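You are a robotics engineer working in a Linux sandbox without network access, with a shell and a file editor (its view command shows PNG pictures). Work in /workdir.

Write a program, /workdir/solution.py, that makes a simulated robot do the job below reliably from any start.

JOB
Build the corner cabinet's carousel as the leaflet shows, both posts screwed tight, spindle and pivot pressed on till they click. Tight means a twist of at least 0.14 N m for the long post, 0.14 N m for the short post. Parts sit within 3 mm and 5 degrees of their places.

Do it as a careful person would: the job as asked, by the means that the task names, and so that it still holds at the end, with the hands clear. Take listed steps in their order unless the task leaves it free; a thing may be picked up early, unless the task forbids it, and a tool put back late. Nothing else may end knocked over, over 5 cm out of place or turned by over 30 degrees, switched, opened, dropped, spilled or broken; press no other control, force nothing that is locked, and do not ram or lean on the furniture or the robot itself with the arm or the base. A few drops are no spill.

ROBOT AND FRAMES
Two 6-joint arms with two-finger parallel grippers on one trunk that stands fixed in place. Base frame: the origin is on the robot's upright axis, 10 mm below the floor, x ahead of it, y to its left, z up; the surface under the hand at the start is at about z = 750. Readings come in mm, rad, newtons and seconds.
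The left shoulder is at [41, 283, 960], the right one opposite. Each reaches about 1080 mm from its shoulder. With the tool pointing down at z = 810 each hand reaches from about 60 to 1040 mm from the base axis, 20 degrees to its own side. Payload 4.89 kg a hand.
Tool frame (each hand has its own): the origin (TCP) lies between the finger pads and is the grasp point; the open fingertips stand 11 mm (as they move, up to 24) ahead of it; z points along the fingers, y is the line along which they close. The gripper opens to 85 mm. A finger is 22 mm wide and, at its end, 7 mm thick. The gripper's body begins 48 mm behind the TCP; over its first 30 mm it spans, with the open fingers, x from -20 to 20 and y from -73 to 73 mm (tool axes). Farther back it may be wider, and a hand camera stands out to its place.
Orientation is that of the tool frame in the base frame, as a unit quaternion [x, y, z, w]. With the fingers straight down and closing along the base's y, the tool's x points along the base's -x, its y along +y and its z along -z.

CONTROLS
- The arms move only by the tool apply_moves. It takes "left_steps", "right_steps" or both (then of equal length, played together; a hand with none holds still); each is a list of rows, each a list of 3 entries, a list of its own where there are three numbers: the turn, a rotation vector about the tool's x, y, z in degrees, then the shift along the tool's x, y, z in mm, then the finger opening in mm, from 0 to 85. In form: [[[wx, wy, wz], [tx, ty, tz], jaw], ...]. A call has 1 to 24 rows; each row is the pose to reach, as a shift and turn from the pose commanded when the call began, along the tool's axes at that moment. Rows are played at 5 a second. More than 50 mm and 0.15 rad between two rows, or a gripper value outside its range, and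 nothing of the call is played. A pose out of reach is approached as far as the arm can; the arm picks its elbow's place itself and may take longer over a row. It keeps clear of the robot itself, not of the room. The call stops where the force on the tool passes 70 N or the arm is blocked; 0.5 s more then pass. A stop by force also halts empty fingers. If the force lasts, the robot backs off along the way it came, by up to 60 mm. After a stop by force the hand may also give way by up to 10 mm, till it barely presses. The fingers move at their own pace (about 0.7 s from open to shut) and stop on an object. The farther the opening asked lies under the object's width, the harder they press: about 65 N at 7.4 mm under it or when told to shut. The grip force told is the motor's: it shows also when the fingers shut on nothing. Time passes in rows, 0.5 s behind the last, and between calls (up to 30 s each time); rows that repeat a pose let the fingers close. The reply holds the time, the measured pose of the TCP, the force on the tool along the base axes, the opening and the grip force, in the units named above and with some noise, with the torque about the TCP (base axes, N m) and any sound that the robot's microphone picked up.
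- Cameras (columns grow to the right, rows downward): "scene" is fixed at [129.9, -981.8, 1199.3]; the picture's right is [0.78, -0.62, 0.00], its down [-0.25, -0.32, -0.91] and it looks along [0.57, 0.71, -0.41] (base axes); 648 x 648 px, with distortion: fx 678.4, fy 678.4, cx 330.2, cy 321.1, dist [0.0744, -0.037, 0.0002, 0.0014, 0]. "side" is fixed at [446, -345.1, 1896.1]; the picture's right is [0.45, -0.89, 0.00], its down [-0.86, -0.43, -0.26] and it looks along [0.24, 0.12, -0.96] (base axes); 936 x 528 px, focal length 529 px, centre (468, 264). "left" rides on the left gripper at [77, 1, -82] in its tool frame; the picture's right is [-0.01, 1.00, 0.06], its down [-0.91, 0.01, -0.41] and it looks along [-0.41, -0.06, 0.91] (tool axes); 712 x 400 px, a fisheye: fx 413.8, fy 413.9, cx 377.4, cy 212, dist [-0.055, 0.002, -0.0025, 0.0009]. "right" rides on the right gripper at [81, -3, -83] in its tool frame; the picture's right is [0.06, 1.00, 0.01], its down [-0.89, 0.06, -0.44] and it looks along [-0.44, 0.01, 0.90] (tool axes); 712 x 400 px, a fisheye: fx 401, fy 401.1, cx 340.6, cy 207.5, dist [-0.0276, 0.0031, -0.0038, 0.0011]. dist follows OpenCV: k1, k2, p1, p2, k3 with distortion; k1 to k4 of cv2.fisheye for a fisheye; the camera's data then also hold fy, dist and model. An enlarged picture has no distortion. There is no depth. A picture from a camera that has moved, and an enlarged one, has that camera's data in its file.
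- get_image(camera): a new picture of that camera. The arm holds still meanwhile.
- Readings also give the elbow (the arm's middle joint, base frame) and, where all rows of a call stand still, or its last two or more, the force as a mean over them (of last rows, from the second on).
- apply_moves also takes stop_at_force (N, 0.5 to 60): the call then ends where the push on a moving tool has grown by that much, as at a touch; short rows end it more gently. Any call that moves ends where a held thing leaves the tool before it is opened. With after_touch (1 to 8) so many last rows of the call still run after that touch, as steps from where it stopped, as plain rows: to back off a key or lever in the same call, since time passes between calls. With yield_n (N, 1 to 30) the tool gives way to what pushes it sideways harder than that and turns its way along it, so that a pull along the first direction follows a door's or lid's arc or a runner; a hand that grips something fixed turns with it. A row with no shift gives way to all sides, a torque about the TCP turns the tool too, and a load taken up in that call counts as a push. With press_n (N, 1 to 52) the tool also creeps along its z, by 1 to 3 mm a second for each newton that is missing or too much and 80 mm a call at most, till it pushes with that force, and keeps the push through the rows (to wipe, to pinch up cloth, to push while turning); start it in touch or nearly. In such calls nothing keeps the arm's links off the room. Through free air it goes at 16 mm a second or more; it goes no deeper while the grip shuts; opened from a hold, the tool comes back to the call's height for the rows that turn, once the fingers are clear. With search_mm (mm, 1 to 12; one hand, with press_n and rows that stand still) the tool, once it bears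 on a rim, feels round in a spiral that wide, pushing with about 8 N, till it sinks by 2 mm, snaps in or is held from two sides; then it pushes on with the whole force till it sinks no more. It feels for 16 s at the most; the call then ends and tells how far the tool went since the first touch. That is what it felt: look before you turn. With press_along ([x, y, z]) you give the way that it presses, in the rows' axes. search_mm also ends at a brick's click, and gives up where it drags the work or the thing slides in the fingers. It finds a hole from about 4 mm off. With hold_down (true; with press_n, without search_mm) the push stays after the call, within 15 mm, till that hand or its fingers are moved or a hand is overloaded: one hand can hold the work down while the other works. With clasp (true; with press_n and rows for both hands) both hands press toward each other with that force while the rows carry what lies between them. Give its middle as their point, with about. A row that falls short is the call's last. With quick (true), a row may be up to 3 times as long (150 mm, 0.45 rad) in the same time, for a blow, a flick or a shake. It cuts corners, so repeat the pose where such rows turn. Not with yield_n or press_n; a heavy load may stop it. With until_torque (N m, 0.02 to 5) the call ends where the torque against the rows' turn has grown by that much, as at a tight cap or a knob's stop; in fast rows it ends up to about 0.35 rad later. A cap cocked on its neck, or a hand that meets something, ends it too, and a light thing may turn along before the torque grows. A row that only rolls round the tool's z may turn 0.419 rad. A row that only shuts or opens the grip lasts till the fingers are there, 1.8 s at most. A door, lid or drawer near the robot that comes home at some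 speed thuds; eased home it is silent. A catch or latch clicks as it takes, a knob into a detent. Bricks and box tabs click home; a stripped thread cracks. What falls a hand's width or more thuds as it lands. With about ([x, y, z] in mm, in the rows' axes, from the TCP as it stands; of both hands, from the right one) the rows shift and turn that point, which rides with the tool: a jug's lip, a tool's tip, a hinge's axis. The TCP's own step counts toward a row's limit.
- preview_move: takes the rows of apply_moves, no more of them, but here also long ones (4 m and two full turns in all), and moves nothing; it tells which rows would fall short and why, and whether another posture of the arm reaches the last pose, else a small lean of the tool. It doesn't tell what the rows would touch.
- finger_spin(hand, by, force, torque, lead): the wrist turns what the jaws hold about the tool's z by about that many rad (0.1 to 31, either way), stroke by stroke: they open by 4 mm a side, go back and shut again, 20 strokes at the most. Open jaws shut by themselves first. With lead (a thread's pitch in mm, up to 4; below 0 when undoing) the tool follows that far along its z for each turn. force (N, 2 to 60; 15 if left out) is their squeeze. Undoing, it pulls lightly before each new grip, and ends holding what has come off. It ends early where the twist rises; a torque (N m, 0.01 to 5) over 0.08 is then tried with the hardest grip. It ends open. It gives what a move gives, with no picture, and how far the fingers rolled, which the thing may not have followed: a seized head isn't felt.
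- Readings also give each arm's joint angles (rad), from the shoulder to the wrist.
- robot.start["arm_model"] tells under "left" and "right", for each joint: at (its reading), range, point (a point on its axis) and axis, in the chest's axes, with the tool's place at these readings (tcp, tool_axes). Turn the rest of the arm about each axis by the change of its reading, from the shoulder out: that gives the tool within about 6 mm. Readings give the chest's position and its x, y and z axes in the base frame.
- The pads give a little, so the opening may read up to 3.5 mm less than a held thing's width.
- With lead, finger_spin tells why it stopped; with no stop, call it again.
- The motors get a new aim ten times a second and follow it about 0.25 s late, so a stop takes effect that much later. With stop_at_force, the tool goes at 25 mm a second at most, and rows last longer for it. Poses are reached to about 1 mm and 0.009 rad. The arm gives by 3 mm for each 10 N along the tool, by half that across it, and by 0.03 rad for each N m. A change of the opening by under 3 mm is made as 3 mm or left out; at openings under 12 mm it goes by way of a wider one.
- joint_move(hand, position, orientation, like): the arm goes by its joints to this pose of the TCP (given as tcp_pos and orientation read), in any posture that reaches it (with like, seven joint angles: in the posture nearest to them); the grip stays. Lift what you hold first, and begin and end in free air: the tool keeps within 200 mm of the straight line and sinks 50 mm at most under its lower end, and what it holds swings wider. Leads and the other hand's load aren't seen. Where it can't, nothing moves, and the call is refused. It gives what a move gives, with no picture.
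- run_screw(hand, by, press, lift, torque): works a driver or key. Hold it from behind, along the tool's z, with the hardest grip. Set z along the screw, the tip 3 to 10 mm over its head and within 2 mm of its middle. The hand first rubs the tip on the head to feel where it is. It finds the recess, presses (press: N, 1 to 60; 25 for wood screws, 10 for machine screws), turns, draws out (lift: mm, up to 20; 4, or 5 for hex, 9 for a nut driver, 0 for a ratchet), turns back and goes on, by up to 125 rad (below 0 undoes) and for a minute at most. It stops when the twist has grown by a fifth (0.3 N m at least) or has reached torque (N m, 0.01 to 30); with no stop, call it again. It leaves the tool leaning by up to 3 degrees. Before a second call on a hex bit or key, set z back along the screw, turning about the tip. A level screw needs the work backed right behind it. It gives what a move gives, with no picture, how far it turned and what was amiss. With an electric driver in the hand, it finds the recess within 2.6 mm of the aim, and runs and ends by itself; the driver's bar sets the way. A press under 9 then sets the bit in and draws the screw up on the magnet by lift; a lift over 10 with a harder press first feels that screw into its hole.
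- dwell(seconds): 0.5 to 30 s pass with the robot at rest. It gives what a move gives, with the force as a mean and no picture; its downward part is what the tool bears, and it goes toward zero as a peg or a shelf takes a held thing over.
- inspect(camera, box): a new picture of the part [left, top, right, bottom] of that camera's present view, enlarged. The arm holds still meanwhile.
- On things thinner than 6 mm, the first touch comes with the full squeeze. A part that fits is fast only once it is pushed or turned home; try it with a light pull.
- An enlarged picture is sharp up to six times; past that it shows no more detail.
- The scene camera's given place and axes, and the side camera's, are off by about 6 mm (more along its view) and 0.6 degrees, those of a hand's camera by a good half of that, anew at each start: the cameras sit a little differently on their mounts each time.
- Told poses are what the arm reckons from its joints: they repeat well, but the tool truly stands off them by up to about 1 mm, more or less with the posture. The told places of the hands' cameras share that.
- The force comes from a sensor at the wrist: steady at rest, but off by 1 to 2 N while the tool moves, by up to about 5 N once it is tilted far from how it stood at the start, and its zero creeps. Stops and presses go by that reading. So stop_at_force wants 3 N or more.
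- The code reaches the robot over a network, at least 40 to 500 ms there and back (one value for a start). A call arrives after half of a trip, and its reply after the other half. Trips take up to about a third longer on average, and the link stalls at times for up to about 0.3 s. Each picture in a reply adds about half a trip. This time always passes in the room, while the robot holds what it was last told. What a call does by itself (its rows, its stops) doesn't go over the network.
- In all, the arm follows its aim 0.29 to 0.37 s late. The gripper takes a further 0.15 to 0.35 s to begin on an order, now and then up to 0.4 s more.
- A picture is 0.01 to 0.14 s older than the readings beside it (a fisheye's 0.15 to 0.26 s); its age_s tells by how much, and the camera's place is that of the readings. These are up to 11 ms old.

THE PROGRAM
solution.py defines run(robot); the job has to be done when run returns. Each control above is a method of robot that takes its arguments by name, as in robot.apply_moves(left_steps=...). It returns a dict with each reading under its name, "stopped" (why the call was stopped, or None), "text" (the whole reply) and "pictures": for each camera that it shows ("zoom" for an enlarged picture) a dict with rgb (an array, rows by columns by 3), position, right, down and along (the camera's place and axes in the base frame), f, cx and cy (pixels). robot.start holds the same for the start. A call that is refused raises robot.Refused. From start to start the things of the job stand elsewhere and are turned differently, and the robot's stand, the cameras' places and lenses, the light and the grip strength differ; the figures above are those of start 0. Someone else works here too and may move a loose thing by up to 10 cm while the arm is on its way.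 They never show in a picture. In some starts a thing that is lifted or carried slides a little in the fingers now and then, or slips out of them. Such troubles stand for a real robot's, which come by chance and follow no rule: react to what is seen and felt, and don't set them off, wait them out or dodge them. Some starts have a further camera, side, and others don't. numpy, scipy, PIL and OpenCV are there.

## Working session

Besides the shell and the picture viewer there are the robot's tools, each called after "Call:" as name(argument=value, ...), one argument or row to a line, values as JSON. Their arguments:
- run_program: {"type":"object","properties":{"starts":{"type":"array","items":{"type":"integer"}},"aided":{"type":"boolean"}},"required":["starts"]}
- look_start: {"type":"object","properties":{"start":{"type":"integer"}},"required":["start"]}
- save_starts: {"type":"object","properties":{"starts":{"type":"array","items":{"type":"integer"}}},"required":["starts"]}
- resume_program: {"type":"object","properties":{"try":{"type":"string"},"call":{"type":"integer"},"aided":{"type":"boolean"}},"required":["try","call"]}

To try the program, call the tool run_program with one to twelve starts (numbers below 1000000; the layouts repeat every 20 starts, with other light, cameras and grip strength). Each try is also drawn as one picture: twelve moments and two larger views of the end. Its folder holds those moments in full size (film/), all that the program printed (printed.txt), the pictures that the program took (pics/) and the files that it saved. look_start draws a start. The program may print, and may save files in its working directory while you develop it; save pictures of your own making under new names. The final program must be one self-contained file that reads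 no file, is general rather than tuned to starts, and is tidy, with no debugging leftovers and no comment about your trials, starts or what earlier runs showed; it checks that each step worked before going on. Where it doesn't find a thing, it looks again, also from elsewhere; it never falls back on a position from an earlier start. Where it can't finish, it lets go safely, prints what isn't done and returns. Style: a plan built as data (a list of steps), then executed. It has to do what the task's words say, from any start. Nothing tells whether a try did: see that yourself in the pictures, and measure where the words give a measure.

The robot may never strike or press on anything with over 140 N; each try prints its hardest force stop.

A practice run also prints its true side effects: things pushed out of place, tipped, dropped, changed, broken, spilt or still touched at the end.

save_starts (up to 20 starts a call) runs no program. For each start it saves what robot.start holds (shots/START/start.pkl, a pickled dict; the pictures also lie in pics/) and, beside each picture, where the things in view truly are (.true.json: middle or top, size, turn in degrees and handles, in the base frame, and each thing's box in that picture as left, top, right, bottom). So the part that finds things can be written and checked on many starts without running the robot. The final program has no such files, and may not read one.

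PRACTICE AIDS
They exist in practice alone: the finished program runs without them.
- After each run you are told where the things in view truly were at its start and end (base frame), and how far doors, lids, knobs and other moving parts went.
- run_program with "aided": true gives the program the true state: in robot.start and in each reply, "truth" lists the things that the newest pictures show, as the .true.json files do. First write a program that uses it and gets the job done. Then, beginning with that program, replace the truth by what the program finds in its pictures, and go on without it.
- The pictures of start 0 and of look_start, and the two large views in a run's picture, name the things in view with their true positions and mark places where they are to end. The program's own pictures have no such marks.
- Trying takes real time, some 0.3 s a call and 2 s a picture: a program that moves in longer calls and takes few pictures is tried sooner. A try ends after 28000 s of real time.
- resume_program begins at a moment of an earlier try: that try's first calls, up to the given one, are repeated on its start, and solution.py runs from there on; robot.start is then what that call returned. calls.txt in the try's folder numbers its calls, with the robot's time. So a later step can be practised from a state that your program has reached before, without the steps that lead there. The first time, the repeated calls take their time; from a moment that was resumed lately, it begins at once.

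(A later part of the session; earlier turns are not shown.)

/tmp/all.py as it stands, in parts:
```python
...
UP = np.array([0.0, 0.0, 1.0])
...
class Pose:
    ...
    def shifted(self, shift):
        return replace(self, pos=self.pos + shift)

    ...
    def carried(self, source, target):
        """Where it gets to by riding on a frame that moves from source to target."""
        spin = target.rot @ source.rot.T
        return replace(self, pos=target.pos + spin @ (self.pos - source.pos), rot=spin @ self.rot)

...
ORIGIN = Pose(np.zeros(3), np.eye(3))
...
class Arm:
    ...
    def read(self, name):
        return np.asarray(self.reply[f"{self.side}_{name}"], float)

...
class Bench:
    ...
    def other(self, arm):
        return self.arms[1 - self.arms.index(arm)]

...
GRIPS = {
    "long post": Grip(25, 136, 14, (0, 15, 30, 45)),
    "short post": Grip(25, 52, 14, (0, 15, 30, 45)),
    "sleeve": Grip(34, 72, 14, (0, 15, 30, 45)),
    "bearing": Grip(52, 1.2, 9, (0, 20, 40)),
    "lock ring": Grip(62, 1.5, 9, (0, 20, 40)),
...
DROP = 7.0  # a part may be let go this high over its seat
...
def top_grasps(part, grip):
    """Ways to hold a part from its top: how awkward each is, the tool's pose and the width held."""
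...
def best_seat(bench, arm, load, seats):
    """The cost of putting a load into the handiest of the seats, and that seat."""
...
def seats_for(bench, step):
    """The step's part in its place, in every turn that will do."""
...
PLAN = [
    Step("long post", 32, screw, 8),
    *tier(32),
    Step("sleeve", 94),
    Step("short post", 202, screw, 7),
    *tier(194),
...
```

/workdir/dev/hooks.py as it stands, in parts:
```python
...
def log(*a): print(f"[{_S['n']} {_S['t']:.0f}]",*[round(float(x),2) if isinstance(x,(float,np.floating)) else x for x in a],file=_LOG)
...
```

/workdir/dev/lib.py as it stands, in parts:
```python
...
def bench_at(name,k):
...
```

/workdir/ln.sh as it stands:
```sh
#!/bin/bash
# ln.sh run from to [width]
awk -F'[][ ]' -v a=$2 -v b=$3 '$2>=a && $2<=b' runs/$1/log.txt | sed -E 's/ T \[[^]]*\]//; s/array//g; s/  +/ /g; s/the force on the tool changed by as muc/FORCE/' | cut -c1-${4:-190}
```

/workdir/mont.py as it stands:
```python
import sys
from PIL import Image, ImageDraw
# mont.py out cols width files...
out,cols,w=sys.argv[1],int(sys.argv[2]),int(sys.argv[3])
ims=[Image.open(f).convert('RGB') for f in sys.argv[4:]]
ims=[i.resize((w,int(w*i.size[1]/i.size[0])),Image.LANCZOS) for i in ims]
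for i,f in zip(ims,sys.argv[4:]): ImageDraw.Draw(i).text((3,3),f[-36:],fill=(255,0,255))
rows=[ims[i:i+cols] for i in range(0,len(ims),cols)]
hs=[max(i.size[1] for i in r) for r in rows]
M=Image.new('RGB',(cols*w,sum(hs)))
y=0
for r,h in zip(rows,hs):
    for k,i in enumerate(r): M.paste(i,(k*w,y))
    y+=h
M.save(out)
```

```bash
cd /workdir; cat > tr2.sh <<'EOF'
#!/bin/bash
# compact trouble list
for d in runs/$1*; do echo "== $d $(tail -1 $d/printed.txt | cut -c1-60)"; awk '/STEP/{if($4!=k){k=$4;s=$4" "$5;p=0}} /DROP|TROUBLE|OTHER|Error|passes 70|70 N/{if(!p){printf "\n  %s:",s;p=1}; l=$0; sub(/^[^]]*\] /,"",l); gsub(/TROUBLE (the )?/,"",l); gsub(/.* is not where it was/,"miss",l); gsub(/  +/," ",l); if(l!=last||$1!=ln) printf " %s] %s;",$1,substr(l,1,60); last=l; ln=$1}' $d/log.txt | sed 1d; echo; done
EOF
chmod +x tr2.sh; ./tr2.sh 021
```

```text
== runs/021_start107 The carousel is built.
  3 divider: [208] DROP divider [628. -13. 900.]; [210] miss;
  5 divider: [284] DROP divider [ 607. -291. 850.]; [286] miss; [305] miss; [349] OTHER divider [0.78] d [-0.9 1.3 -0.2] r [ 1.2 -0.1 0.7] err;
  7 lock: [396] DROP lock ring [ 723. -374. 986.]; [398] miss;
  10 bearing: [547] DROP bearing [ 711. 93. 1023.]; [549] miss;
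  11 shelf: [599] DROP shelf [ 477. 39. 1054.]; [601] miss;
  15 divider: [724] miss;
  17 spindle: [799] DROP spindle [ 630. -403. 1053.]; [801] miss;
  18 pivot: [870] DROP pivot [ 783. -513. 1090.]; [872] miss;
== runs/021_start108 Stopped, as no clear way for the left arm. Not fitted: divid
  : [78] DROP long post [882. -1. 819.]; [80] miss; [112] long post doesn't go in; [123] OTHER long post [0.78] d [-0.1 -0.8 1.6] r [ 0.5 -0.5 -0. ] ;
  1 bearing: [187] DROP bearing [ 643. -422. 987.]; [189] miss;
  6 divider: [340] DROP divider [ 683. -368. 853.]; [342] miss; [369] no clear way for the left arm;
== runs/021_start109 Stopped, as the spindle is not where it was. Not fitted: piv
  7 lock: [307] DROP lock ring [ 688. -436. 984.]; [309] miss;
  8 sleeve: [357] DROP sleeve [828. 115. 806.]; [359] miss;
  10 bearing: [479] DROP bearing [ 813. -20. 1049.]; [481] miss;
  12 divider: [571] DROP divider [ 785. -183. 1006.]; [573] miss; [613] OTHER divider [0.85] d [0.8 1.1 0.4] r [ 0.5 -0.4 0.3] err [;
  13 divider: [634] DROP divider [ 833. -139. 833.]; [636] miss;
  14 divider: [683] DROP divider [ 833. -108. 836.]; [685] miss; [718] divider can't be put in as it is held;
  16 lock: [782] DROP lock ring [886. -7. 843.]; [784] miss;
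  17 spindle: [831] DROP spindle [ 663. -585. 1048.]; [833] miss;
  18 pivot: [901] DROP pivot [ 671. -527. 1083.]; [903] miss; [941] miss; [970] miss; [982] miss; [994] miss; [1006] miss; [1018] miss; [1030] miss;
== runs/021_start110 failed
  : [82] DROP long post [878. 285. 812.]; [84] miss;
  1 bearing: [182] DROP bearing [772. 161. 974.]; [184] miss;
  4 divider: [283] DROP divider [729. 66. 896.]; [285] miss; [304] miss; [347] OTHER divider [0.83] d [-0.7 -0.4 1.3] r [-0.3 0.5 -0.1] err;
  7 lock: [418] DROP lock ring [ 853. -299. 974.]; [420] miss;
  8 sleeve: [468] DROP sleeve [691. 62. 975.]; [470] miss;
  9 short: [519] DROP short post [ 909. -436. 974.]; [521] miss;
  10 bearing: [619] DROP bearing [ 718. -206. 1039.]; [621] miss;
  12 divider: [693] miss;
  13 divider: [739] DROP divider [ 687. 21. 1047.]; [741] miss; [759]  l 2 [764.08 176.2 759.78] [18.2 -0.2 -0.2] F [ 0.1 -0.2 1.5; [760]  l 2 [764.08 176.4 759.98] [18.2 -0.1 -0.4] F [-0.5 -0.4 1.6; [761]  l 3 [763.78 176.3 800.38] [18.2 -0.1 -0.4] F [ 0.1 -0.1 1.4; [761] miss; [762]  l 2 [763.88 176.3 800.48] [18.2 -0.1 -0.4] F [0. 0.1 1.5] T; [763]  l 8 [ 630.66 129.54 1046.68] [ 3.8 0.4 -0.2] F [ 0.4 -1.1 0; [765]  l 11 [466.19 185.8 936.33] [-11.3 36. -0.1] F [0.8 0.9 2.5]; [767]  l 2 [466.19 185.8 936.43] [-11.3 35.9 -0.1] F [0.8 0.9 2.6]; [768]  l 6 [ 606.47 175.01 1105.78] [-9.3 0.2 -0.2] F [-0.1 -0.4 1; [770]  l 10 [429.59 204.4 982.03] [-9.6 35.9 0.3] F [0.6 1. 2.3] T; [772]  l 12 [699.58 170.01 847.98] [-9.3 0.3 0.1] F [-0.5 -1. 2. ]; [774]  l 6 [636.5 179.59 826.24] [-9.2 35.7 -0.2] F [0.9 1. 2.6] T; [776]  l 6 [700.18 170.01 847.58] [-9.4 -0.2 -0.1] F [-0.6 -0.8 1.; [778]  l 6 [637.1 180.09 825.03] [-9.5 35.8 0.1] F [0.4 0.6 2.7] T; [780]  l 2 [637.3 179.99 824.93] [-9.5 35.8 0.1] F [0.4 0.4 2.7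] T; [781]  l 10 [737.19 216.58 800.38] [40.1 -0. 0.1] F [ 0. -0.7 1.3]; [783]  l 9 {'stop_at_force': 6} [737.59 216.98 760.18] [40.1 -0. 0; [784]  l 2 [738.99 216.48 768.28] [40.2 0.1 0.5] F [-1. -2.6 17.1]; [785]  l 2 [740.39 216.79 774.68] [40.2 0.3 1. ] F [ 0. -0.7 1.6] ; [786]  l 3 [737.69 217.08 799.68] [40.2 0.3 -0.3] F [ 0.2 -0.3 0.9; [786] miss; [787]  l 2 [738.19 217.38 800.18] [40.2 -0. -0.1] F [ 0.4 -0.6 0.9; [788]  l 8 [ 626.66 130.24 1046.48] [20.6 0.3 -0.2] F [ 0.4 -0.5 1; [790]  l 11 [453.17 136.76 935.79] [ 5.6 36.1 -0.1] F [0.1 0.9 2.6; [792]  l 2 [453.17 136.76 935.89] [ 5.6 36.1 -0.1] F [0.2 0.8 2.5]; [793]  l 4 [ 489.9 154.85 1058.18] [ 6.9 17.7 0.1] F [ 0.6 -0.2 1.; [795]  l 9 [ 683.98 175.79 1120.18] [ 21.8 -14.9 0.1] F [ 0. -0.9 ; [797]  l 8 [696.98 180.5 847.78] [21.3 0.2 0.1] F [ 0.1 -0.5 1.4] ; [799]  l 7 [631.8 173.61 825.9 ] [ 6.7 35.9 -0. ] F [0.3 1. 1.8] T; [801]  l 6 [695.48 181. 847.28] [ 6.7 0. -0. ] F [-0.2 -0.9 2. ] T; [803]  l 6 [631.31 174.11 825.5 ] [ 6.6 36.1 0.1] F [-0.3 0.5 1.8]; [805]  l 2 [631.31 174.01 825.4 ] [ 6.4 36.1 0.2] F [-0.4 0.6 1.8]; [806]  l 8 [728.8 230.08 800.18] [42.2 -0.1 0. ] F [-0.4 -1.3 1.6]; [808]  l 9 {'stop_at_force': 6} [729.4 230.18 760.48] [42.2 0. -0.; [809]  l 2 [729.5 230.18 760.68] [41.8 0. -0. ] F [ 0.6 -0.7 4.7] ; [810]  l 3 [729. 230.08 770.08] [41.8 0. -0. ] F [ 0. -1. 0.8] T [; [811]  l 2 [729. 230.18 779.98] [41.8 0. -0. ] F [ 0.2 -0.5 0.6] T; [812]  l 23 [ 591.76 4.07 1135.61] [ -0. 0.4 -44.8] F [ 2.4 -0.1 4; [812] miss; [813]  l 16 [ 389.64 525.23 1136.78] [40.2 -0.2 -0.1] F [ 0.8 -1.7; [814]  r 2 [ 390.19 -525.29 1136.19] [-40.2 0.2 0.1] F [ 0.1 -0.4 ; [815]  r 14 [ 430.21 -41. 1104.79] [27.8 0.2 0.2] F [-0.6 -0.4 0.1; [817]  r 13 [ 381.37 117.86 1054.99] [-32.3 18.1 -0.2] F [ 0.3 0. ; [819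]  r 2 [ 381.37 117.86 1054.99] [-32.3 18.1 -0.2] F [ 0.1 0.3 ; [820]  r 2 [ 381.37 117.86 1054.99] [-32.3 18.1 -0.2] F [ 0.2 -0.1; [822]  r 10 [ 559.17 9.88 1121.07] [-62.4 -15.1 0.1] F [ 0.4 -0.5 ; [824]  r 2 [ 558.97 9.98 1121.07] [-62.3 -15.2 0. ] F [ 0.1 -0.6 -; [825]  r 5 [ 696.03 81.9 1105.69] [-39.3 -0.1 -0.2] F [-0.3 -0.5 -; [827]  r 11 [511.11 134.23 977.23] [-24.1 36.3 0.2] F [ 0.2 0. -0.; [829]  r 2 [511.21 134.13 977.33] [-24.1 36.3 0.2] F [ 0.3 0. -0.5; [830]  r 11 [ 372.39 -124.81 1055.34] [-24.2 18. 0.3] F [ 0.7 0.7 ; [832]  r 10 [ 529.68 -209.23 1121.54] [ 5.7 -14.8 0.1] F [-0.7 -0.; [834]  r 2 [ 529.58 -209.13 1121.64] [ 5.7 -14.8 0.1] F [-0.6 -0.3; [835]  r 8 [ 749.79 -200.64 1120.93] [ 4.6 -15.3 -0.2] F [-0.7 -0.; [837]  r 9 [ 563.28 -269.97 1055.99] [19.7 18. -0.1] F [ 0.6 -0.5 ; [839]  r 13 [ 834.78 -186.74 894.29] [21. 0.1 0.2] F [ 0.2 -0.6 0.; [841]  r 16 [ 789.82 -244.22 870.01] [51.5 36. -0.1] F [ 2.3 -0.9 ; [842] miss; [843]  r 22 [ 389.79 -523.99 1136.59] [-40.5 -0.1 0.3] F [ 0. -0.2; [844]  l 2 [ 390.04 525.03 1136.68] [40.2 -0.2 -0. ] F [ 0.3 -1.2 ; [845]  l 13 [ 649.28 202.3 1105.08] [-6.3 0. -0.1] F [ 0.3 -0.7 2.; [847]  l 10 [470.3 222.38 981.03] [-6.4 36. 0.1] F [0. 1. 2.8] T [; [849]  l 14 [ 389.84 524.93 1136.88] [40.7 -0.1 -0.2] F [ 0. -1. 1; [850]  r 2 [ 389.99 -523.89 1136.59] [-40.5 -0.2 0.1] F [-0.1 0. -; [851]  r 18 [ 773.86 -32.72 1054.35] [16.9 17.8 -0.1] F [ 0.7 -0.6; [853]  r 11 [742.07 159.24 976.65] [-28.2 36.3 -0.2] F [ 0.2 0.6 -; [855]  r 22 [ 390.19 -524.79 1136.59] [-40.2 0.3 0.2] F [ 0.1 -0.2; [856]  l 2 [ 389.84 525.13 1136.78] [40.7 -0.1 -0.1] F [ 0.8 -1.3 ; [857]  l 15 [ 769.54 214.48 1057. ] [-4.3 17.8 0.2] F [0.9 0.1 2.4; [859]  l 11 [ 866.99 391.11 1057.14] [-64.2 17.9 -0. ] F [ 0.5 -0.; [861]  l 2 [ 866.89 390.91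 1057.24] [-64.1 18. -0.1] F [ 0.4 -0.4 ; [862]  l 10 [ 662.21 492.77 1104.98] [-47.9 0. 0.2] F [ 1.2 -0.5 2; [864]  l 12 [470.51 498.39 981.15] [-18. 36. 0.1] F [0.6 1. 2.6] T; if]  if _D[k]>14: raise RuntimeError('too many glances'); RuntimeError:] RuntimeError: too many glances;
```

```bash
cd /workdir; sed -i 's/|passes 70|70 N//' tr2.sh; ./ln.sh 021_start110 741 761 150 | grep -E "STOCK|PIN|GRASP|TROUBLE|stop_at|\[75[89]|\[76"; grep -E "^\[(759|784|812) " runs/021_start110/log.txt | cut -c1-420; ./ln.sh 021_start110 778 786 130 | grep -E "PIN|\[78[345]"; ./ln.sh 021_start110 804 812 130 | grep -E "PIN|\[80[89]|\[81"
```

```text
[741 1819] TROUBLE the divider is not where it was
[746 1826] STOCK divider [0.94] next 0.14 27s [(([718., 152., 738.]), 'LYING')]
[750 1860] PIN divider [0.89 0.94] [709.9 175.8 737.7] d [ 0.1 0. -0.6] r [0. 0. 0.] err [-0.2 -0.4 -1.3] yaw -0.0 tilt 90
[750 1860] PIN divider [0.51 0.54] [725.6 127.3 737.7] d [ 0.1 0. -0.6] r [ 0. 0. -0.] err [-0.2 -0.4 -1.3] yaw -0.0 tilt 90
[754 1867] PIN divider [0.87 0.94] [709.9 176. 738. ] d [-0. 0.2 0.2] r [0. 0. 0.1] err [-0.2 -0.2 -1. ] yaw 0.1 tilt 90
[754 1867] PIN divider [0.55 0.53] [725.7 127.5 738. ] d [0.1 0.2 0.2] r [0. 0. 0.1] err [-0.2 -0.3 -1. ] yaw 0.1 tilt 90
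[754 1867] GRASP left roll 27 tilt -0 o 45 0.1s
[756 1874] l 9 [763.88 176.3 800.18] [18.3 0.4 -0.1] F [0.1 0. 1.5] o 45.2 0.0 
[757 1874] PIN divider [0.89] [709.6 176.2 737.8] d [-0.2 0.2 -0.2] r [ 0. -0. -0.2] err [-0.5 -0. -1.2] yaw -0.1 tilt 90
[758 1878] l 9 {'stop_at_force': 6} [763.88 176.3 759.78] [18.2 0.4 -0.1] F [-0.2 -0.5 1.4] o 45.2 0.0 
[759 1880] l 2 [764.08 176.2 759.78] [18.2 -0.2 -0.2] F [ 0.1 -0.2 1.5] o 0.0 65.2 the force on the tool passed its limit ['stops so far: 1, the harde
[760 1881] l 2 [764.08 176.4 759.98] [18.2 -0.1 -0.4] F [-0.5 -0.4 1.6] o 44.9 0.1 ['stops so far: 1, the hardest at 70 N']
[761 1883] l 3 [763.78 176.3 800.38] [18.2 -0.1 -0.4] F [ 0.1 -0.1 1.4] o 44.9 0.1 ['stops so far: 1, the hardest at 70 N']
[761 1883] TROUBLE the divider is not where it was
[759 1880]   l 2  [764.08 176.2  759.78] [18.2 -0.2 -0.2] F [ 0.1 -0.2  1.5] T [-0.02  0.07 -0.02] o 0.0 65.2  the force on the tool passed its limit  ['stops so far: 1, the hardest at 70 N']
[784 1934]   l 2  [738.99 216.48 768.28] [40.2  0.1  0.5] F [-1.  -2.6 17.1] T [0.29 0.27 0.09] o 5.4 85.5  ['stops so far: 1, the hardest at 70 N']
[812 1996]   l 23  [ 591.76    4.07 1135.61] [ -0.    0.4 -44.8] F [ 2.4 -0.1  4.5] T [ 0.39  0.3  -0.25] o 0.0 68.1  the held thing left the tool; the comma ['heard: thud, thud', 'stops so far: 1, the hardest at 70 N']
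[812 1996] TROUBLE the divider is not where it was
[779 1921] PIN divider [0.83 0.92] [686.9 196.9 738. ] d [0. 0.2 0.3] r [ 0. 0. -0.1] err [-0.7 0.4 -1. ] yaw 0.3 tilt 90
[779 1921] PIN divider [0.54 0.52] [720.1 158. 737.8] d [0.2 0.1 0.1] r [0. 0. 0.1] err [-0.5 0.3 -1.2] yaw 0.5 tilt 90
[782 1929] PIN divider [0.87] [686.8 196.7 737.9] d [-0.1 -0.1 -0. ] r [ 0. -0. -0.] err [-0.8 0.3 -1.1] yaw 0.3 tilt 90
[783 1932] l 9 {'stop_at_force': 6} [737.59 216.98 760.18] [40.1 -0. 0.1] F [ 0.4 -0.4 1.8] o 44.9 0.1 ['stops so far: 1, the hard
[784 1934] l 2 [738.99 216.48 768.28] [40.2 0.1 0.5] F [-1. -2.6 17.1] o 5.4 85.5 ['stops so far: 1, the hardest at 70 N']
[785 1937] l 2 [740.39 216.79 774.68] [40.2 0.3 1. ] F [ 0. -0.7 1.6] o 44.9 0.0 ['stops so far: 1, the hardest at 70 N']
[804 1977] PIN divider [0.91 0.95] [679.1 208.3 737.7] d [ 0.1 0.1 -0. ] r [-0. 0. 0.] err [ 0.1 0.4 -1.3] yaw 0.1 tilt 90
[804 1977] PIN divider [0.54 0.53] [713.3 170.5 737.6] d [ 0.2 0.1 -0.1] r [-0. 0. 0.1] err [ 0.2 0.4 -1.4] yaw 0.1 tilt 90
[807 1984] PIN divider [0.87] [678.9 208. 738. ] d [-0.2 -0.4 0.3] r [ 0. -0. -0.1] err [-0.1 0. -1. ] yaw -0.0 tilt 90
[808 1987] l 9 {'stop_at_force': 6} [729.4 230.18 760.48] [42.2 0. -0. ] F [ 0. -1. 1.8] o 44.9 0.0 ['stops so far: 1, the hardest
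[809 1989] l 2 [729.5 230.18 760.68] [41.8 0. -0. ] F [ 0.6 -0.7 4.7] o 33.7 86.1 ['stops so far: 1, the hardest at 70 N']
[810 1990] l 3 [729. 230.08 770.08] [41.8 0. -0. ] F [ 0. -1. 0.8] o 33.7 85.4 ['stops so far: 1, the hardest at 70 N']
[811 1991] l 2 [729. 230.18 779.98] [41.8 0. -0. ] F [ 0.2 -0.5 0.6] o 33.7 86.1 ['stops so far: 1, the hardest at 70 N']
[812 1996] l 23 [ 591.76 4.07 1135.61] [ -0. 0.4 -44.8] F [ 2.4 -0.1 4.5] o 0.0 68.1 the held thing left the tool; the comma ['hea
[812 1996] TROUBLE the divider is not where it was
```

```bash
cd /workdir && for r in 019_start101 021_start107 021_start108 021_start109 021_start110; do grep -A9 -E "GRASP.*o (3[89]|4[0-9])" runs/$r/log.txt | grep -A3 "PIN divider" | grep -v "^--" | sed -E 's/ T \[[^]]*\]//; s/  +/ /g' | cut -c1-125 | grep -v "l 3\|r 3"; done | head -30; ./ln.sh 021_start108 362 375 130 | grep -v "STEP\|TROUB"
```

```text
[382 980] PIN divider [0.95] [ 647.7 -174. 778.3] d [ 0. -0.2 -0.3] r [ 0. 0. -0.1] err [0.4 0.5 0. ] yaw -0.0 tilt 90
[383 984] r 9 {'stop_at_force': 6} [ 603.72 -208.41 800.4 ] [57.1 -0.4 -0.3] F [ 0.7 -0.2 1. ] o 39.9 0.1 
[384 986] r 2 [ 603.72 -208.31 800.9 ] [57.1 -0.3 -0.5] F [ 0.3 -0.3 2.4] o 35.3 68.7 
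[326 793] PIN divider [0.86] [ 597.7 -352.9 738.6] d [-0.2 -0.2 0.1] r [ 0. -0. -0.] err [-0.6 -0. -0.4] yaw 0.2 tilt 90
[327 796] r 9 {'stop_at_force': 6} [ 637.38 -311.95 760. ] [27.4 0.1 -0.1] F [-0.1 0.1 -0.3] o 47.4 0.1 
[328 798] r 2 [ 637.39 -311.95 760.2 ] [27.4 0.1 -0.2] F [-0.1 0.3 -0.4] o 35.5 67.4 
[358 954] PIN divider [0.85] [ 804.2 -295.4 755.1] d [ 0.2 -0.2 -0.1] r [ 0. -0. -0.] err [1.2 0.5 0.2] yaw 0.4 tilt 90
[359 957] r 8 {'stop_at_force': 6} [ 807.44 -245.35 787.86] [65.5 12.3 0.4] F [-0.3 0.3 1.1] o 46.5 0.1 
[360 961] r 2 [ 807.24 -243.95 788.36] [65.4 12.3 0.3] F [-0.4 0.2 1.8] o 35.2 47.4 
[591 1416] PIN divider [0.95] [ 688.4 -196.7 744.6] d [-0.3 0.5 -0.6] r [ 0. -0. -0.] err [-0. -0.2 -0.4] yaw -0.0 tilt 90
[592 1420] l 9 {'stop_at_force': 6} [ 729.6 -160.55 767.66] [-156.1 -0.1 0.2] F [0.3 1. 0.8] o 45.4 0.3 
[593 1422] l 2 [ 729.6 -160.55 767.76] [-156.1 -0.1 0.2] F [-0.2 0.6 1. ] o 33.9 52.7 
[701 1692] PIN divider [0.91] [ 804. -104.9 766.1] d [-0.1 -0.1 -0.4] r [ 0. -0. -0.1] err [ 1.6 -0.4 0.1] yaw -0.3 tilt 90
[702 1696] r 8 {'stop_at_force': 6} [ 854.3 -126.4 788.01] [-5.4 -0.2 -0. ] F [ 0.7 -0.7 0.6] o 45.1 0.0 
[703 1698] r 2 [ 854.3 -126.3 788.31] [-4.9 -0.2 -0. ] F [ 1. -0.4 1.8] o 33.9 52.7 
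[325 824] PIN divider [0.94] [724.2 89.5 738. ] d [ 0.5 -0.2 -0.4] r [0. 0. 0.] err [ 0. -0.2 -1. ] yaw -0.2 tilt 90
[326 827] l 8 {'stop_at_force': 6} [670.86 101.64 759.98] [-31.2 -0.2 0. ] F [ 0. -0.6 1.1] o 45.2 0.0 
[327 828] l 2 [670.76 101.64 760.18] [-31.2 -0.2 0. ] F [ 0.1 -0.5 1.5] o 34.0 85.6 
[757 1874] PIN divider [0.89] [709.6 176.2 737.8] d [-0.2 0.2 -0.2] r [ 0. -0. -0.2] err [-0.5 -0. -1.2] yaw -0.1 tilt 90
[758 1878] l 9 {'stop_at_force': 6} [763.88 176.3 759.78] [18.2 0.4 -0.1] F [-0.2 -0.5 1.4] o 45.2 0.0 
[759 1880] l 2 [764.08 176.2 759.78] [18.2 -0.2 -0.2] F [ 0.1 -0.2 1.5] o 0.0 65.2 the force on the tool passed its limit ['s
[760 1881] l 2 [764.08 176.4 759.98] [18.2 -0.1 -0.4] F [-0.5 -0.4 1.6] o 44.9 0.1 ['stops so far: 1, the hardest at 70 N']
[782 1929] PIN divider [0.87] [686.8 196.7 737.9] d [-0.1 -0.1 -0. ] r [ 0. -0. -0.] err [-0.8 0.3 -1.1] yaw 0.3 tilt 90
[783 1932] l 9 {'stop_at_force': 6} [737.59 216.98 760.18] [40.1 -0. 0.1] F [ 0.4 -0.4 1.8] o 44.9 0.1 ['stops so far: 1, the
[784 1934] l 2 [738.99 216.48 768.28] [40.2 0.1 0.5] F [-1. -2.6 17.1] o 5.4 85.5 ['stops so far: 1, the hardest at 70 N']
[785 1937] l 2 [740.39 216.79 774.68] [40.2 0.3 1. ] F [ 0. -0.7 1.6] o 44.9 0.0 ['stops so far: 1, the hardest at 70 N']
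[807 1984] PIN divider [0.87] [678.9 208. 738. ] d [-0.2 -0.4 0.3] r [ 0. -0. -0.1] err [-0.1 0. -1. ] yaw -0.0 tilt 90
[808 1987] l 9 {'stop_at_force': 6} [729.4 230.18 760.48] [42.2 0. -0. ] F [ 0. -1. 1.8] o 44.9 0.0 ['stops so far: 1, the ha
[809 1989] l 2 [729.5 230.18 760.68] [41.8 0. -0. ] F [ 0.6 -0.7 4.7] o 33.7 86.1 ['stops so far: 1, the hardest at 70 N']
[362 963] r 2 [ 807.54 -244.45 807.66] [65.4 12.3 0.3] F [0.2 0.2 0.4] o 35.2 46.6 
[363 969] r 24 [ 593.16 -2.68 1140.56] [ 0.1 -0.1 44.9] F [1. 0.9 2. ] o 35.2 47.1 
[364 973] l 15 [ 538.28 94.24 1204.72] [ 0.1 -0.3 -44.8] F [-0.6 1.2 -1.5] o 20.0 0.0 
[365 977] l 16 {'stop_at_force': 5} [ 538.76 37.11 1148.66] [ 0.1 -0.3 -44.8] F [ 0.3 1.1 -1.5] o 20.0 0.0 
[366 979] l 2 [ 538.86 37.01 1149.06] [ 0.1 -0.2 -45. ] F [ 0.1 1. -1.1] o 4.0 43.8 
[367 980] r 2 [ 593.06 -2.58 1140.46] [ 0.2 0.1 44.9] F [0.9 0.8 2.2] o 44.0 0.0 
[368 982] r 6 [ 593.23 -59.01 1196.93] [ 0.2 0.1 44.9] F [1. 1.3 1.7] o 44.0 0.0 
[369 986] r 16 [ 390.18 -525.2 1141.04] [-40.2 -0.2 -0. ] F [-0.3 0.3 0.1] o 44.0 0.1 
[370 992] l 24 {'stop_at_force': 5} [ 538.76 37.31 1029.36] [ 0.1 -0.2 -45. ] F [-0.2 0.9 -1. ] o 4.0 44.0 
[371 998] l 24 {'stop_at_force': 5} [538.46 37.51 909.46] [ 0.1 -0.2 -45. ] F [-0.1 0.7 -0.7] o 4.0 43.7 
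[372 1003] l 24 {'stop_at_force': 5} [538.86 37.11 814.16] [ 0.1 -0.3 -45. ] F [-0.6 0.3 -0.2] o 4.0 44.1 FORCE 
[373 1004] l 2 [538.76 37.11 814.16] [ 0.1 -0.2 -45. ] F [-0.1 1. -1.5] o 14.8 0.1 
[374 1006] l 3 [538.67 65.82 842.44] [ 0.2 -0.2 -45.1] F [-0.2 1. -1.9] o 14.8 0.0 
[375 1011] l 20 [ 388.25 525.61 1141.16] [40.2 -0.1 -0.3] F [ 0.1 1.7 -0.4] o 14.8 0.1 
```

```bash
cd /workdir; cat > dev/t29.py <<'EOF'
exec(open('/workdir/dev/lib.py').read())
import collections
seen=set(); C=collections.Counter()
for d in sorted(glob.glob('/workdir/runs/01[678]_*')):
    n=os.path.basename(d); lay=int(n.split('start')[1])%20
    if lay in seen or not os.path.exists(d+'/state_16.pkl'): continue
    seen.add(lay); out=''
    for k in (3,4,5,6,12,13,14,15):
        b=bench_at(n,k); seats=seats_for(b,PLAN[k]); out+=' '
        for a in b.arms:
            load=seats[0].carried(next(top_grasps(seats[0],GRIPS['divider']))[1],ORIGIN)
            ok=best_seat(b,a,load,seats)[1] is not None
            o=b.other(a); aim=o.aim; o.aim=aim.shifted(UP*3000); ok2=best_seat(b,a,load,seats)[1] is not None; o.aim=aim
            out+='+' if ok else 'p' if ok2 else '-'
    print(n,out,b.built[0].pos.round())
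EOF
python3 dev/t29.py; ./ln.sh 021_start109 903 985 150 | grep -E "STOCK|PIN|GRASP|TROUBLE|stop_at|HELD" | head -24
```

```text
016_start22  ++ +- ++ ++ ++ ++ ++ ++ [581. -81. 739.]
016_start24  ++ ++ ++ ++ ++ ++ ++ ++ [571. -63. 743.]
016_start26  ++ ++ ++ ++ ++ ++ ++ ++ [ 449. -227.  739.]
016_start29  ++ ++ ++ ++ ++ ++ -+ -+ [ 510. -250.  745.]
016_start30  ++ ++ -+ ++ ++ ++ ++ ++ [ 602. -104.  738.]
016_start33  ++ ++ +- ++ ++ ++ -+ -+ [ 506. -271.  747.]
016_start35  ++ +- ++ ++ ++ ++ ++ ++ [ 473. -206.  743.]
016_start36  ++ ++ ++ ++ ++ ++ ++ ++ [419. -96. 736.]
016_start37  ++ +- ++ ++ ++ ++ ++ ++ [662. -82. 731.]
016_start39  ++ +- ++ ++ ++ ++ ++ -+ [ 443. -254.  736.]
017_start41  ++ ++ ++ ++ ++ ++ ++ ++ [ 579. -120.  733.]
017_start45  ++ ++ -+ ++ ++ ++ ++ ++ [566.  27. 736.]
017_start48  ++ ++ +- -+ ++ ++ -+ -+ [ 580. -241.  743.]
017_start51  ++ ++ -+ ++ ++ ++ ++ ++ [597. -20. 739.]
017_start52  ++ ++ -+ ++ ++ ++ ++ ++ [538. -28. 746.]
017_start54  ++ +- ++ ++ ++ ++ ++ ++ [523.   6. 743.]
017_start58  ++ ++ ++ ++ ++ ++ ++ ++ [445.  60. 747.]
018_start40  ++ +- ++ ++ ++ -+ ++ -+ [ 648. -163.  750.]
018_start43  ++ ++ ++ ++ ++ ++ ++ -+ [ 618. -166.  738.]
018_start47  ++ +- ++ ++ ++ ++ ++ ++ [ 462. -169.  738.]
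[903 2171] TROUBLE the pivot is not where it was
[908 2179] STOCK pivot [] next 0.18 18s []
[913 2205] STOCK pivot [] next 0.26 18s []
[918 2232] STOCK pivot [0.74] next 0.00 5s [(([ 564., -729., 754.]), 'LYING')]
[922 2244] PIN pivot [0.88 0.78] [ 564.1 -728.8 764.8] d [-0.1 0.5 0.2] r [ 0. -0. -0.] 
[922 2244] PIN pivot [0.9 0.8] [ 564.1 -728.9 764.9] d [-0.1 0.5 0.2] r [ 0. -0. 0.] 
[926 2260] PIN pivot [0.88 0.81] [ 564. -728.8 765. ] d [-0.1 0.1 0.2] r [ 0. -0. 0.] 
[926 2260] PIN pivot [0.87 0.82] [ 564. -728.8 765. ] d [-0.1 0.1 0.2] r [ 0. -0. -0.] 
[926 2260] GRASP right roll -3 tilt 45 o 51 0.6s
[929 2276] PIN pivot [0.85] [ 564.4 -729.8 765.3] d [ 0.4 -1. 0.3] r [-0. -0. -0.] 
[930 2280] r 9 {'stop_at_force': 6} [ 558.71 -723.24 767.91] [-48.3 44.8 -0.1] F [ 2.6 -0.4 0.5] o 50.9 0.1 
[935 2293] r 9 {'stop_at_force': 6} [ 452.32 -582.55 770.58] [-53.2 -47. 9. ] F [-1.2 0.6 0.5] o 39.0 52.4 
[941 2302] PIN pivot [0.23 0.3 ] [ 451. -581.8 766.2] d [-0.3 -1.8 3.5] r [ 0.3 0.2 -14.1] 
[941 2302] PIN pivot [0.27 0.31] [ 446.1 -560.7 758.6] d [ 5.6 0.3 -4.1] r [ 0.5 0.3 -1.1] 
[941 2302] TROUBLE the pivot is not where it was
[946 2312] PIN pivot [0.32 0.33] [ 453.5 -582.6 763.7] d [ 2.1 -2.7 1. ] r [-0.2 -0.1 -2.3] 
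[951 2320] STOCK pivot [0.94] next 0.38 10s [(([ 455., -577., 759.]), 'LYING')]
[955 2338] PIN pivot [0.87 0.99] [ 459.8 -585.4 754.4] d [-0.3 0. 0.4] r [-0.1 0.1 -0.2] 
[955 2338] PIN pivot [0.35 0.26] [ 439.4 -560.2 754.2] d [-10.3 8.2 0.2] r [-0.3 0.1 14.3] 
[959 2346] PIN pivot [0.87 0.99] [ 459.7 -585.4 755.3] d [-0.1 -0.1 0.9] r [ 0. -0.8 -0. ] 
[959 2346] PIN pivot [0.22 0.14] [ 446.2 -575.1 757.1] d [-3.2 -6.7 2.7] r [-0.2 0.2 -1.6] 
[959 2346] GRASP right roll -23 tilt 25 o 51 0.4s
[962 2353] PIN pivot [1.] [ 460. -585.4 754.7] d [ 0.3 0. -0.7] r [-0. -0. -0.] 
[963 2356] r 8 {'stop_at_force': 6} [ 448.97 -568.33 769.12] [-58.2 25.1 -0.1] F [ 1.6 -0.5 0.8] o 51.2 0.0 
```

```bash
cd /workdir && ./ln.sh 021_start109 964 983 130 | head -22; python3 mont.py pics/a.png 3 400 runs/021_start109/fit_0962_pivot.jpg $(ls runs/021_start109/fit_09[67]*spindle.jpg | head -2)
```

```text
[964 2358] r 2 [ 448.97 -568.33 769.22] [-58.2 25.1 -0.1] F [ 1.6 -0.6 1. ] o 39.0 52.2 
[965 2360] r 3 [ 449.07 -568.23 778.72] [-58.2 25.1 -0.1] F [ 1.9 -0.5 0.1] o 39.0 52.5 
[966 2361] r 2 [ 448.97 -568.23 788.62] [-58.2 25.1 -0.1] F [ 1.2 -1. 0.1] o 39.0 51.8 
[967 2366] r 23 [ 514.33 -252.25 1107.69] [-28.3 -40.8 -0.2] F [-1.6 0.5 0.7] o 39.0 52.6 
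[969 2369] r 6 [ 515.05 -249.84 1108.31] [ 7.2 -40.8 0.7] F [-1.6 -1.8 0.2] o 39.0 52.1 
[970 2369] PIN spindle [0. 0.2] [ 492.5 -268.5 1000.2] d [-17.7 -18.7 -1.5] r [0. 0. 0.] 
[970 2369] TROUBLE the spindle is not where it was
[971 2374] r 14 [ 389.48 -525.49 1142.82] [-40.3 -0. -0.2] F [0.5 0.2 1. ] o 39.0 52.2 
[972 2376] l 2 [ 389.28 524.76 1143.96] [40.2 0. -0.2] F [0.4 0.3 0.6] o 84.8 0.0 
[973 2381] l 20 [ 383.08 -126. 1276.43] [-46.7 18. 0.2] F [0. 1.6 0.1] o 84.8 0.1 
[975 2385] l 11 [ 555.11 -80.46 1274.73] [-106.5 18.3 -0.3] F [ 0.1 0.4 -0.9] o 84.8 0.0 
[976 2385] PIN shelf [0.61 0.63] [ 509.5 -249.1 936.7] d [-1.3 0.7 -0.5] r [ 0. -0. 0.2] err [-0.5 -0.1 0.7] yaw 0.4 tilt 0
[976 2385] STEP 18 pivot cpu 455
[977 2393] l 24 [ 390.68 524.36 1141.36] [40.5 -0.1 -0. ] F [0.6 0.7 0.4] o 84.8 0.1 
[978 2394] l 1 [ 390.18 524.16 1141.56] [40.4 -0. -0.1] F [0.4 0.8 0.8] o 84.8 0.0 
[979 2398] r 14 [ 514.82 -252.25 1107.78] [-28. -40.9 0.4] F [-1.4 -0.1 -0.4] o 39.0 52.4 
[981 2401] r 6 [ 515.45 -249.74 1107.71] [ 6.9 -40.9 0.2] F [-1.2 -1. -0.1] o 39.0 52.5 
[982 2401] PIN spindle [0. 0.23] [ 491.7 -267.4 1000.2] d [-18.6 -17.5 -1.5] r [-0. -0. 0.] 
[982 2401] TROUBLE the spindle is not where it was
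[983 2406] r 14 [ 389.78 -525.08 1143.51] [-40.3 0.2 0.1] F [ 0.5 -0.1 0.4] o 39.0 52.1 
```

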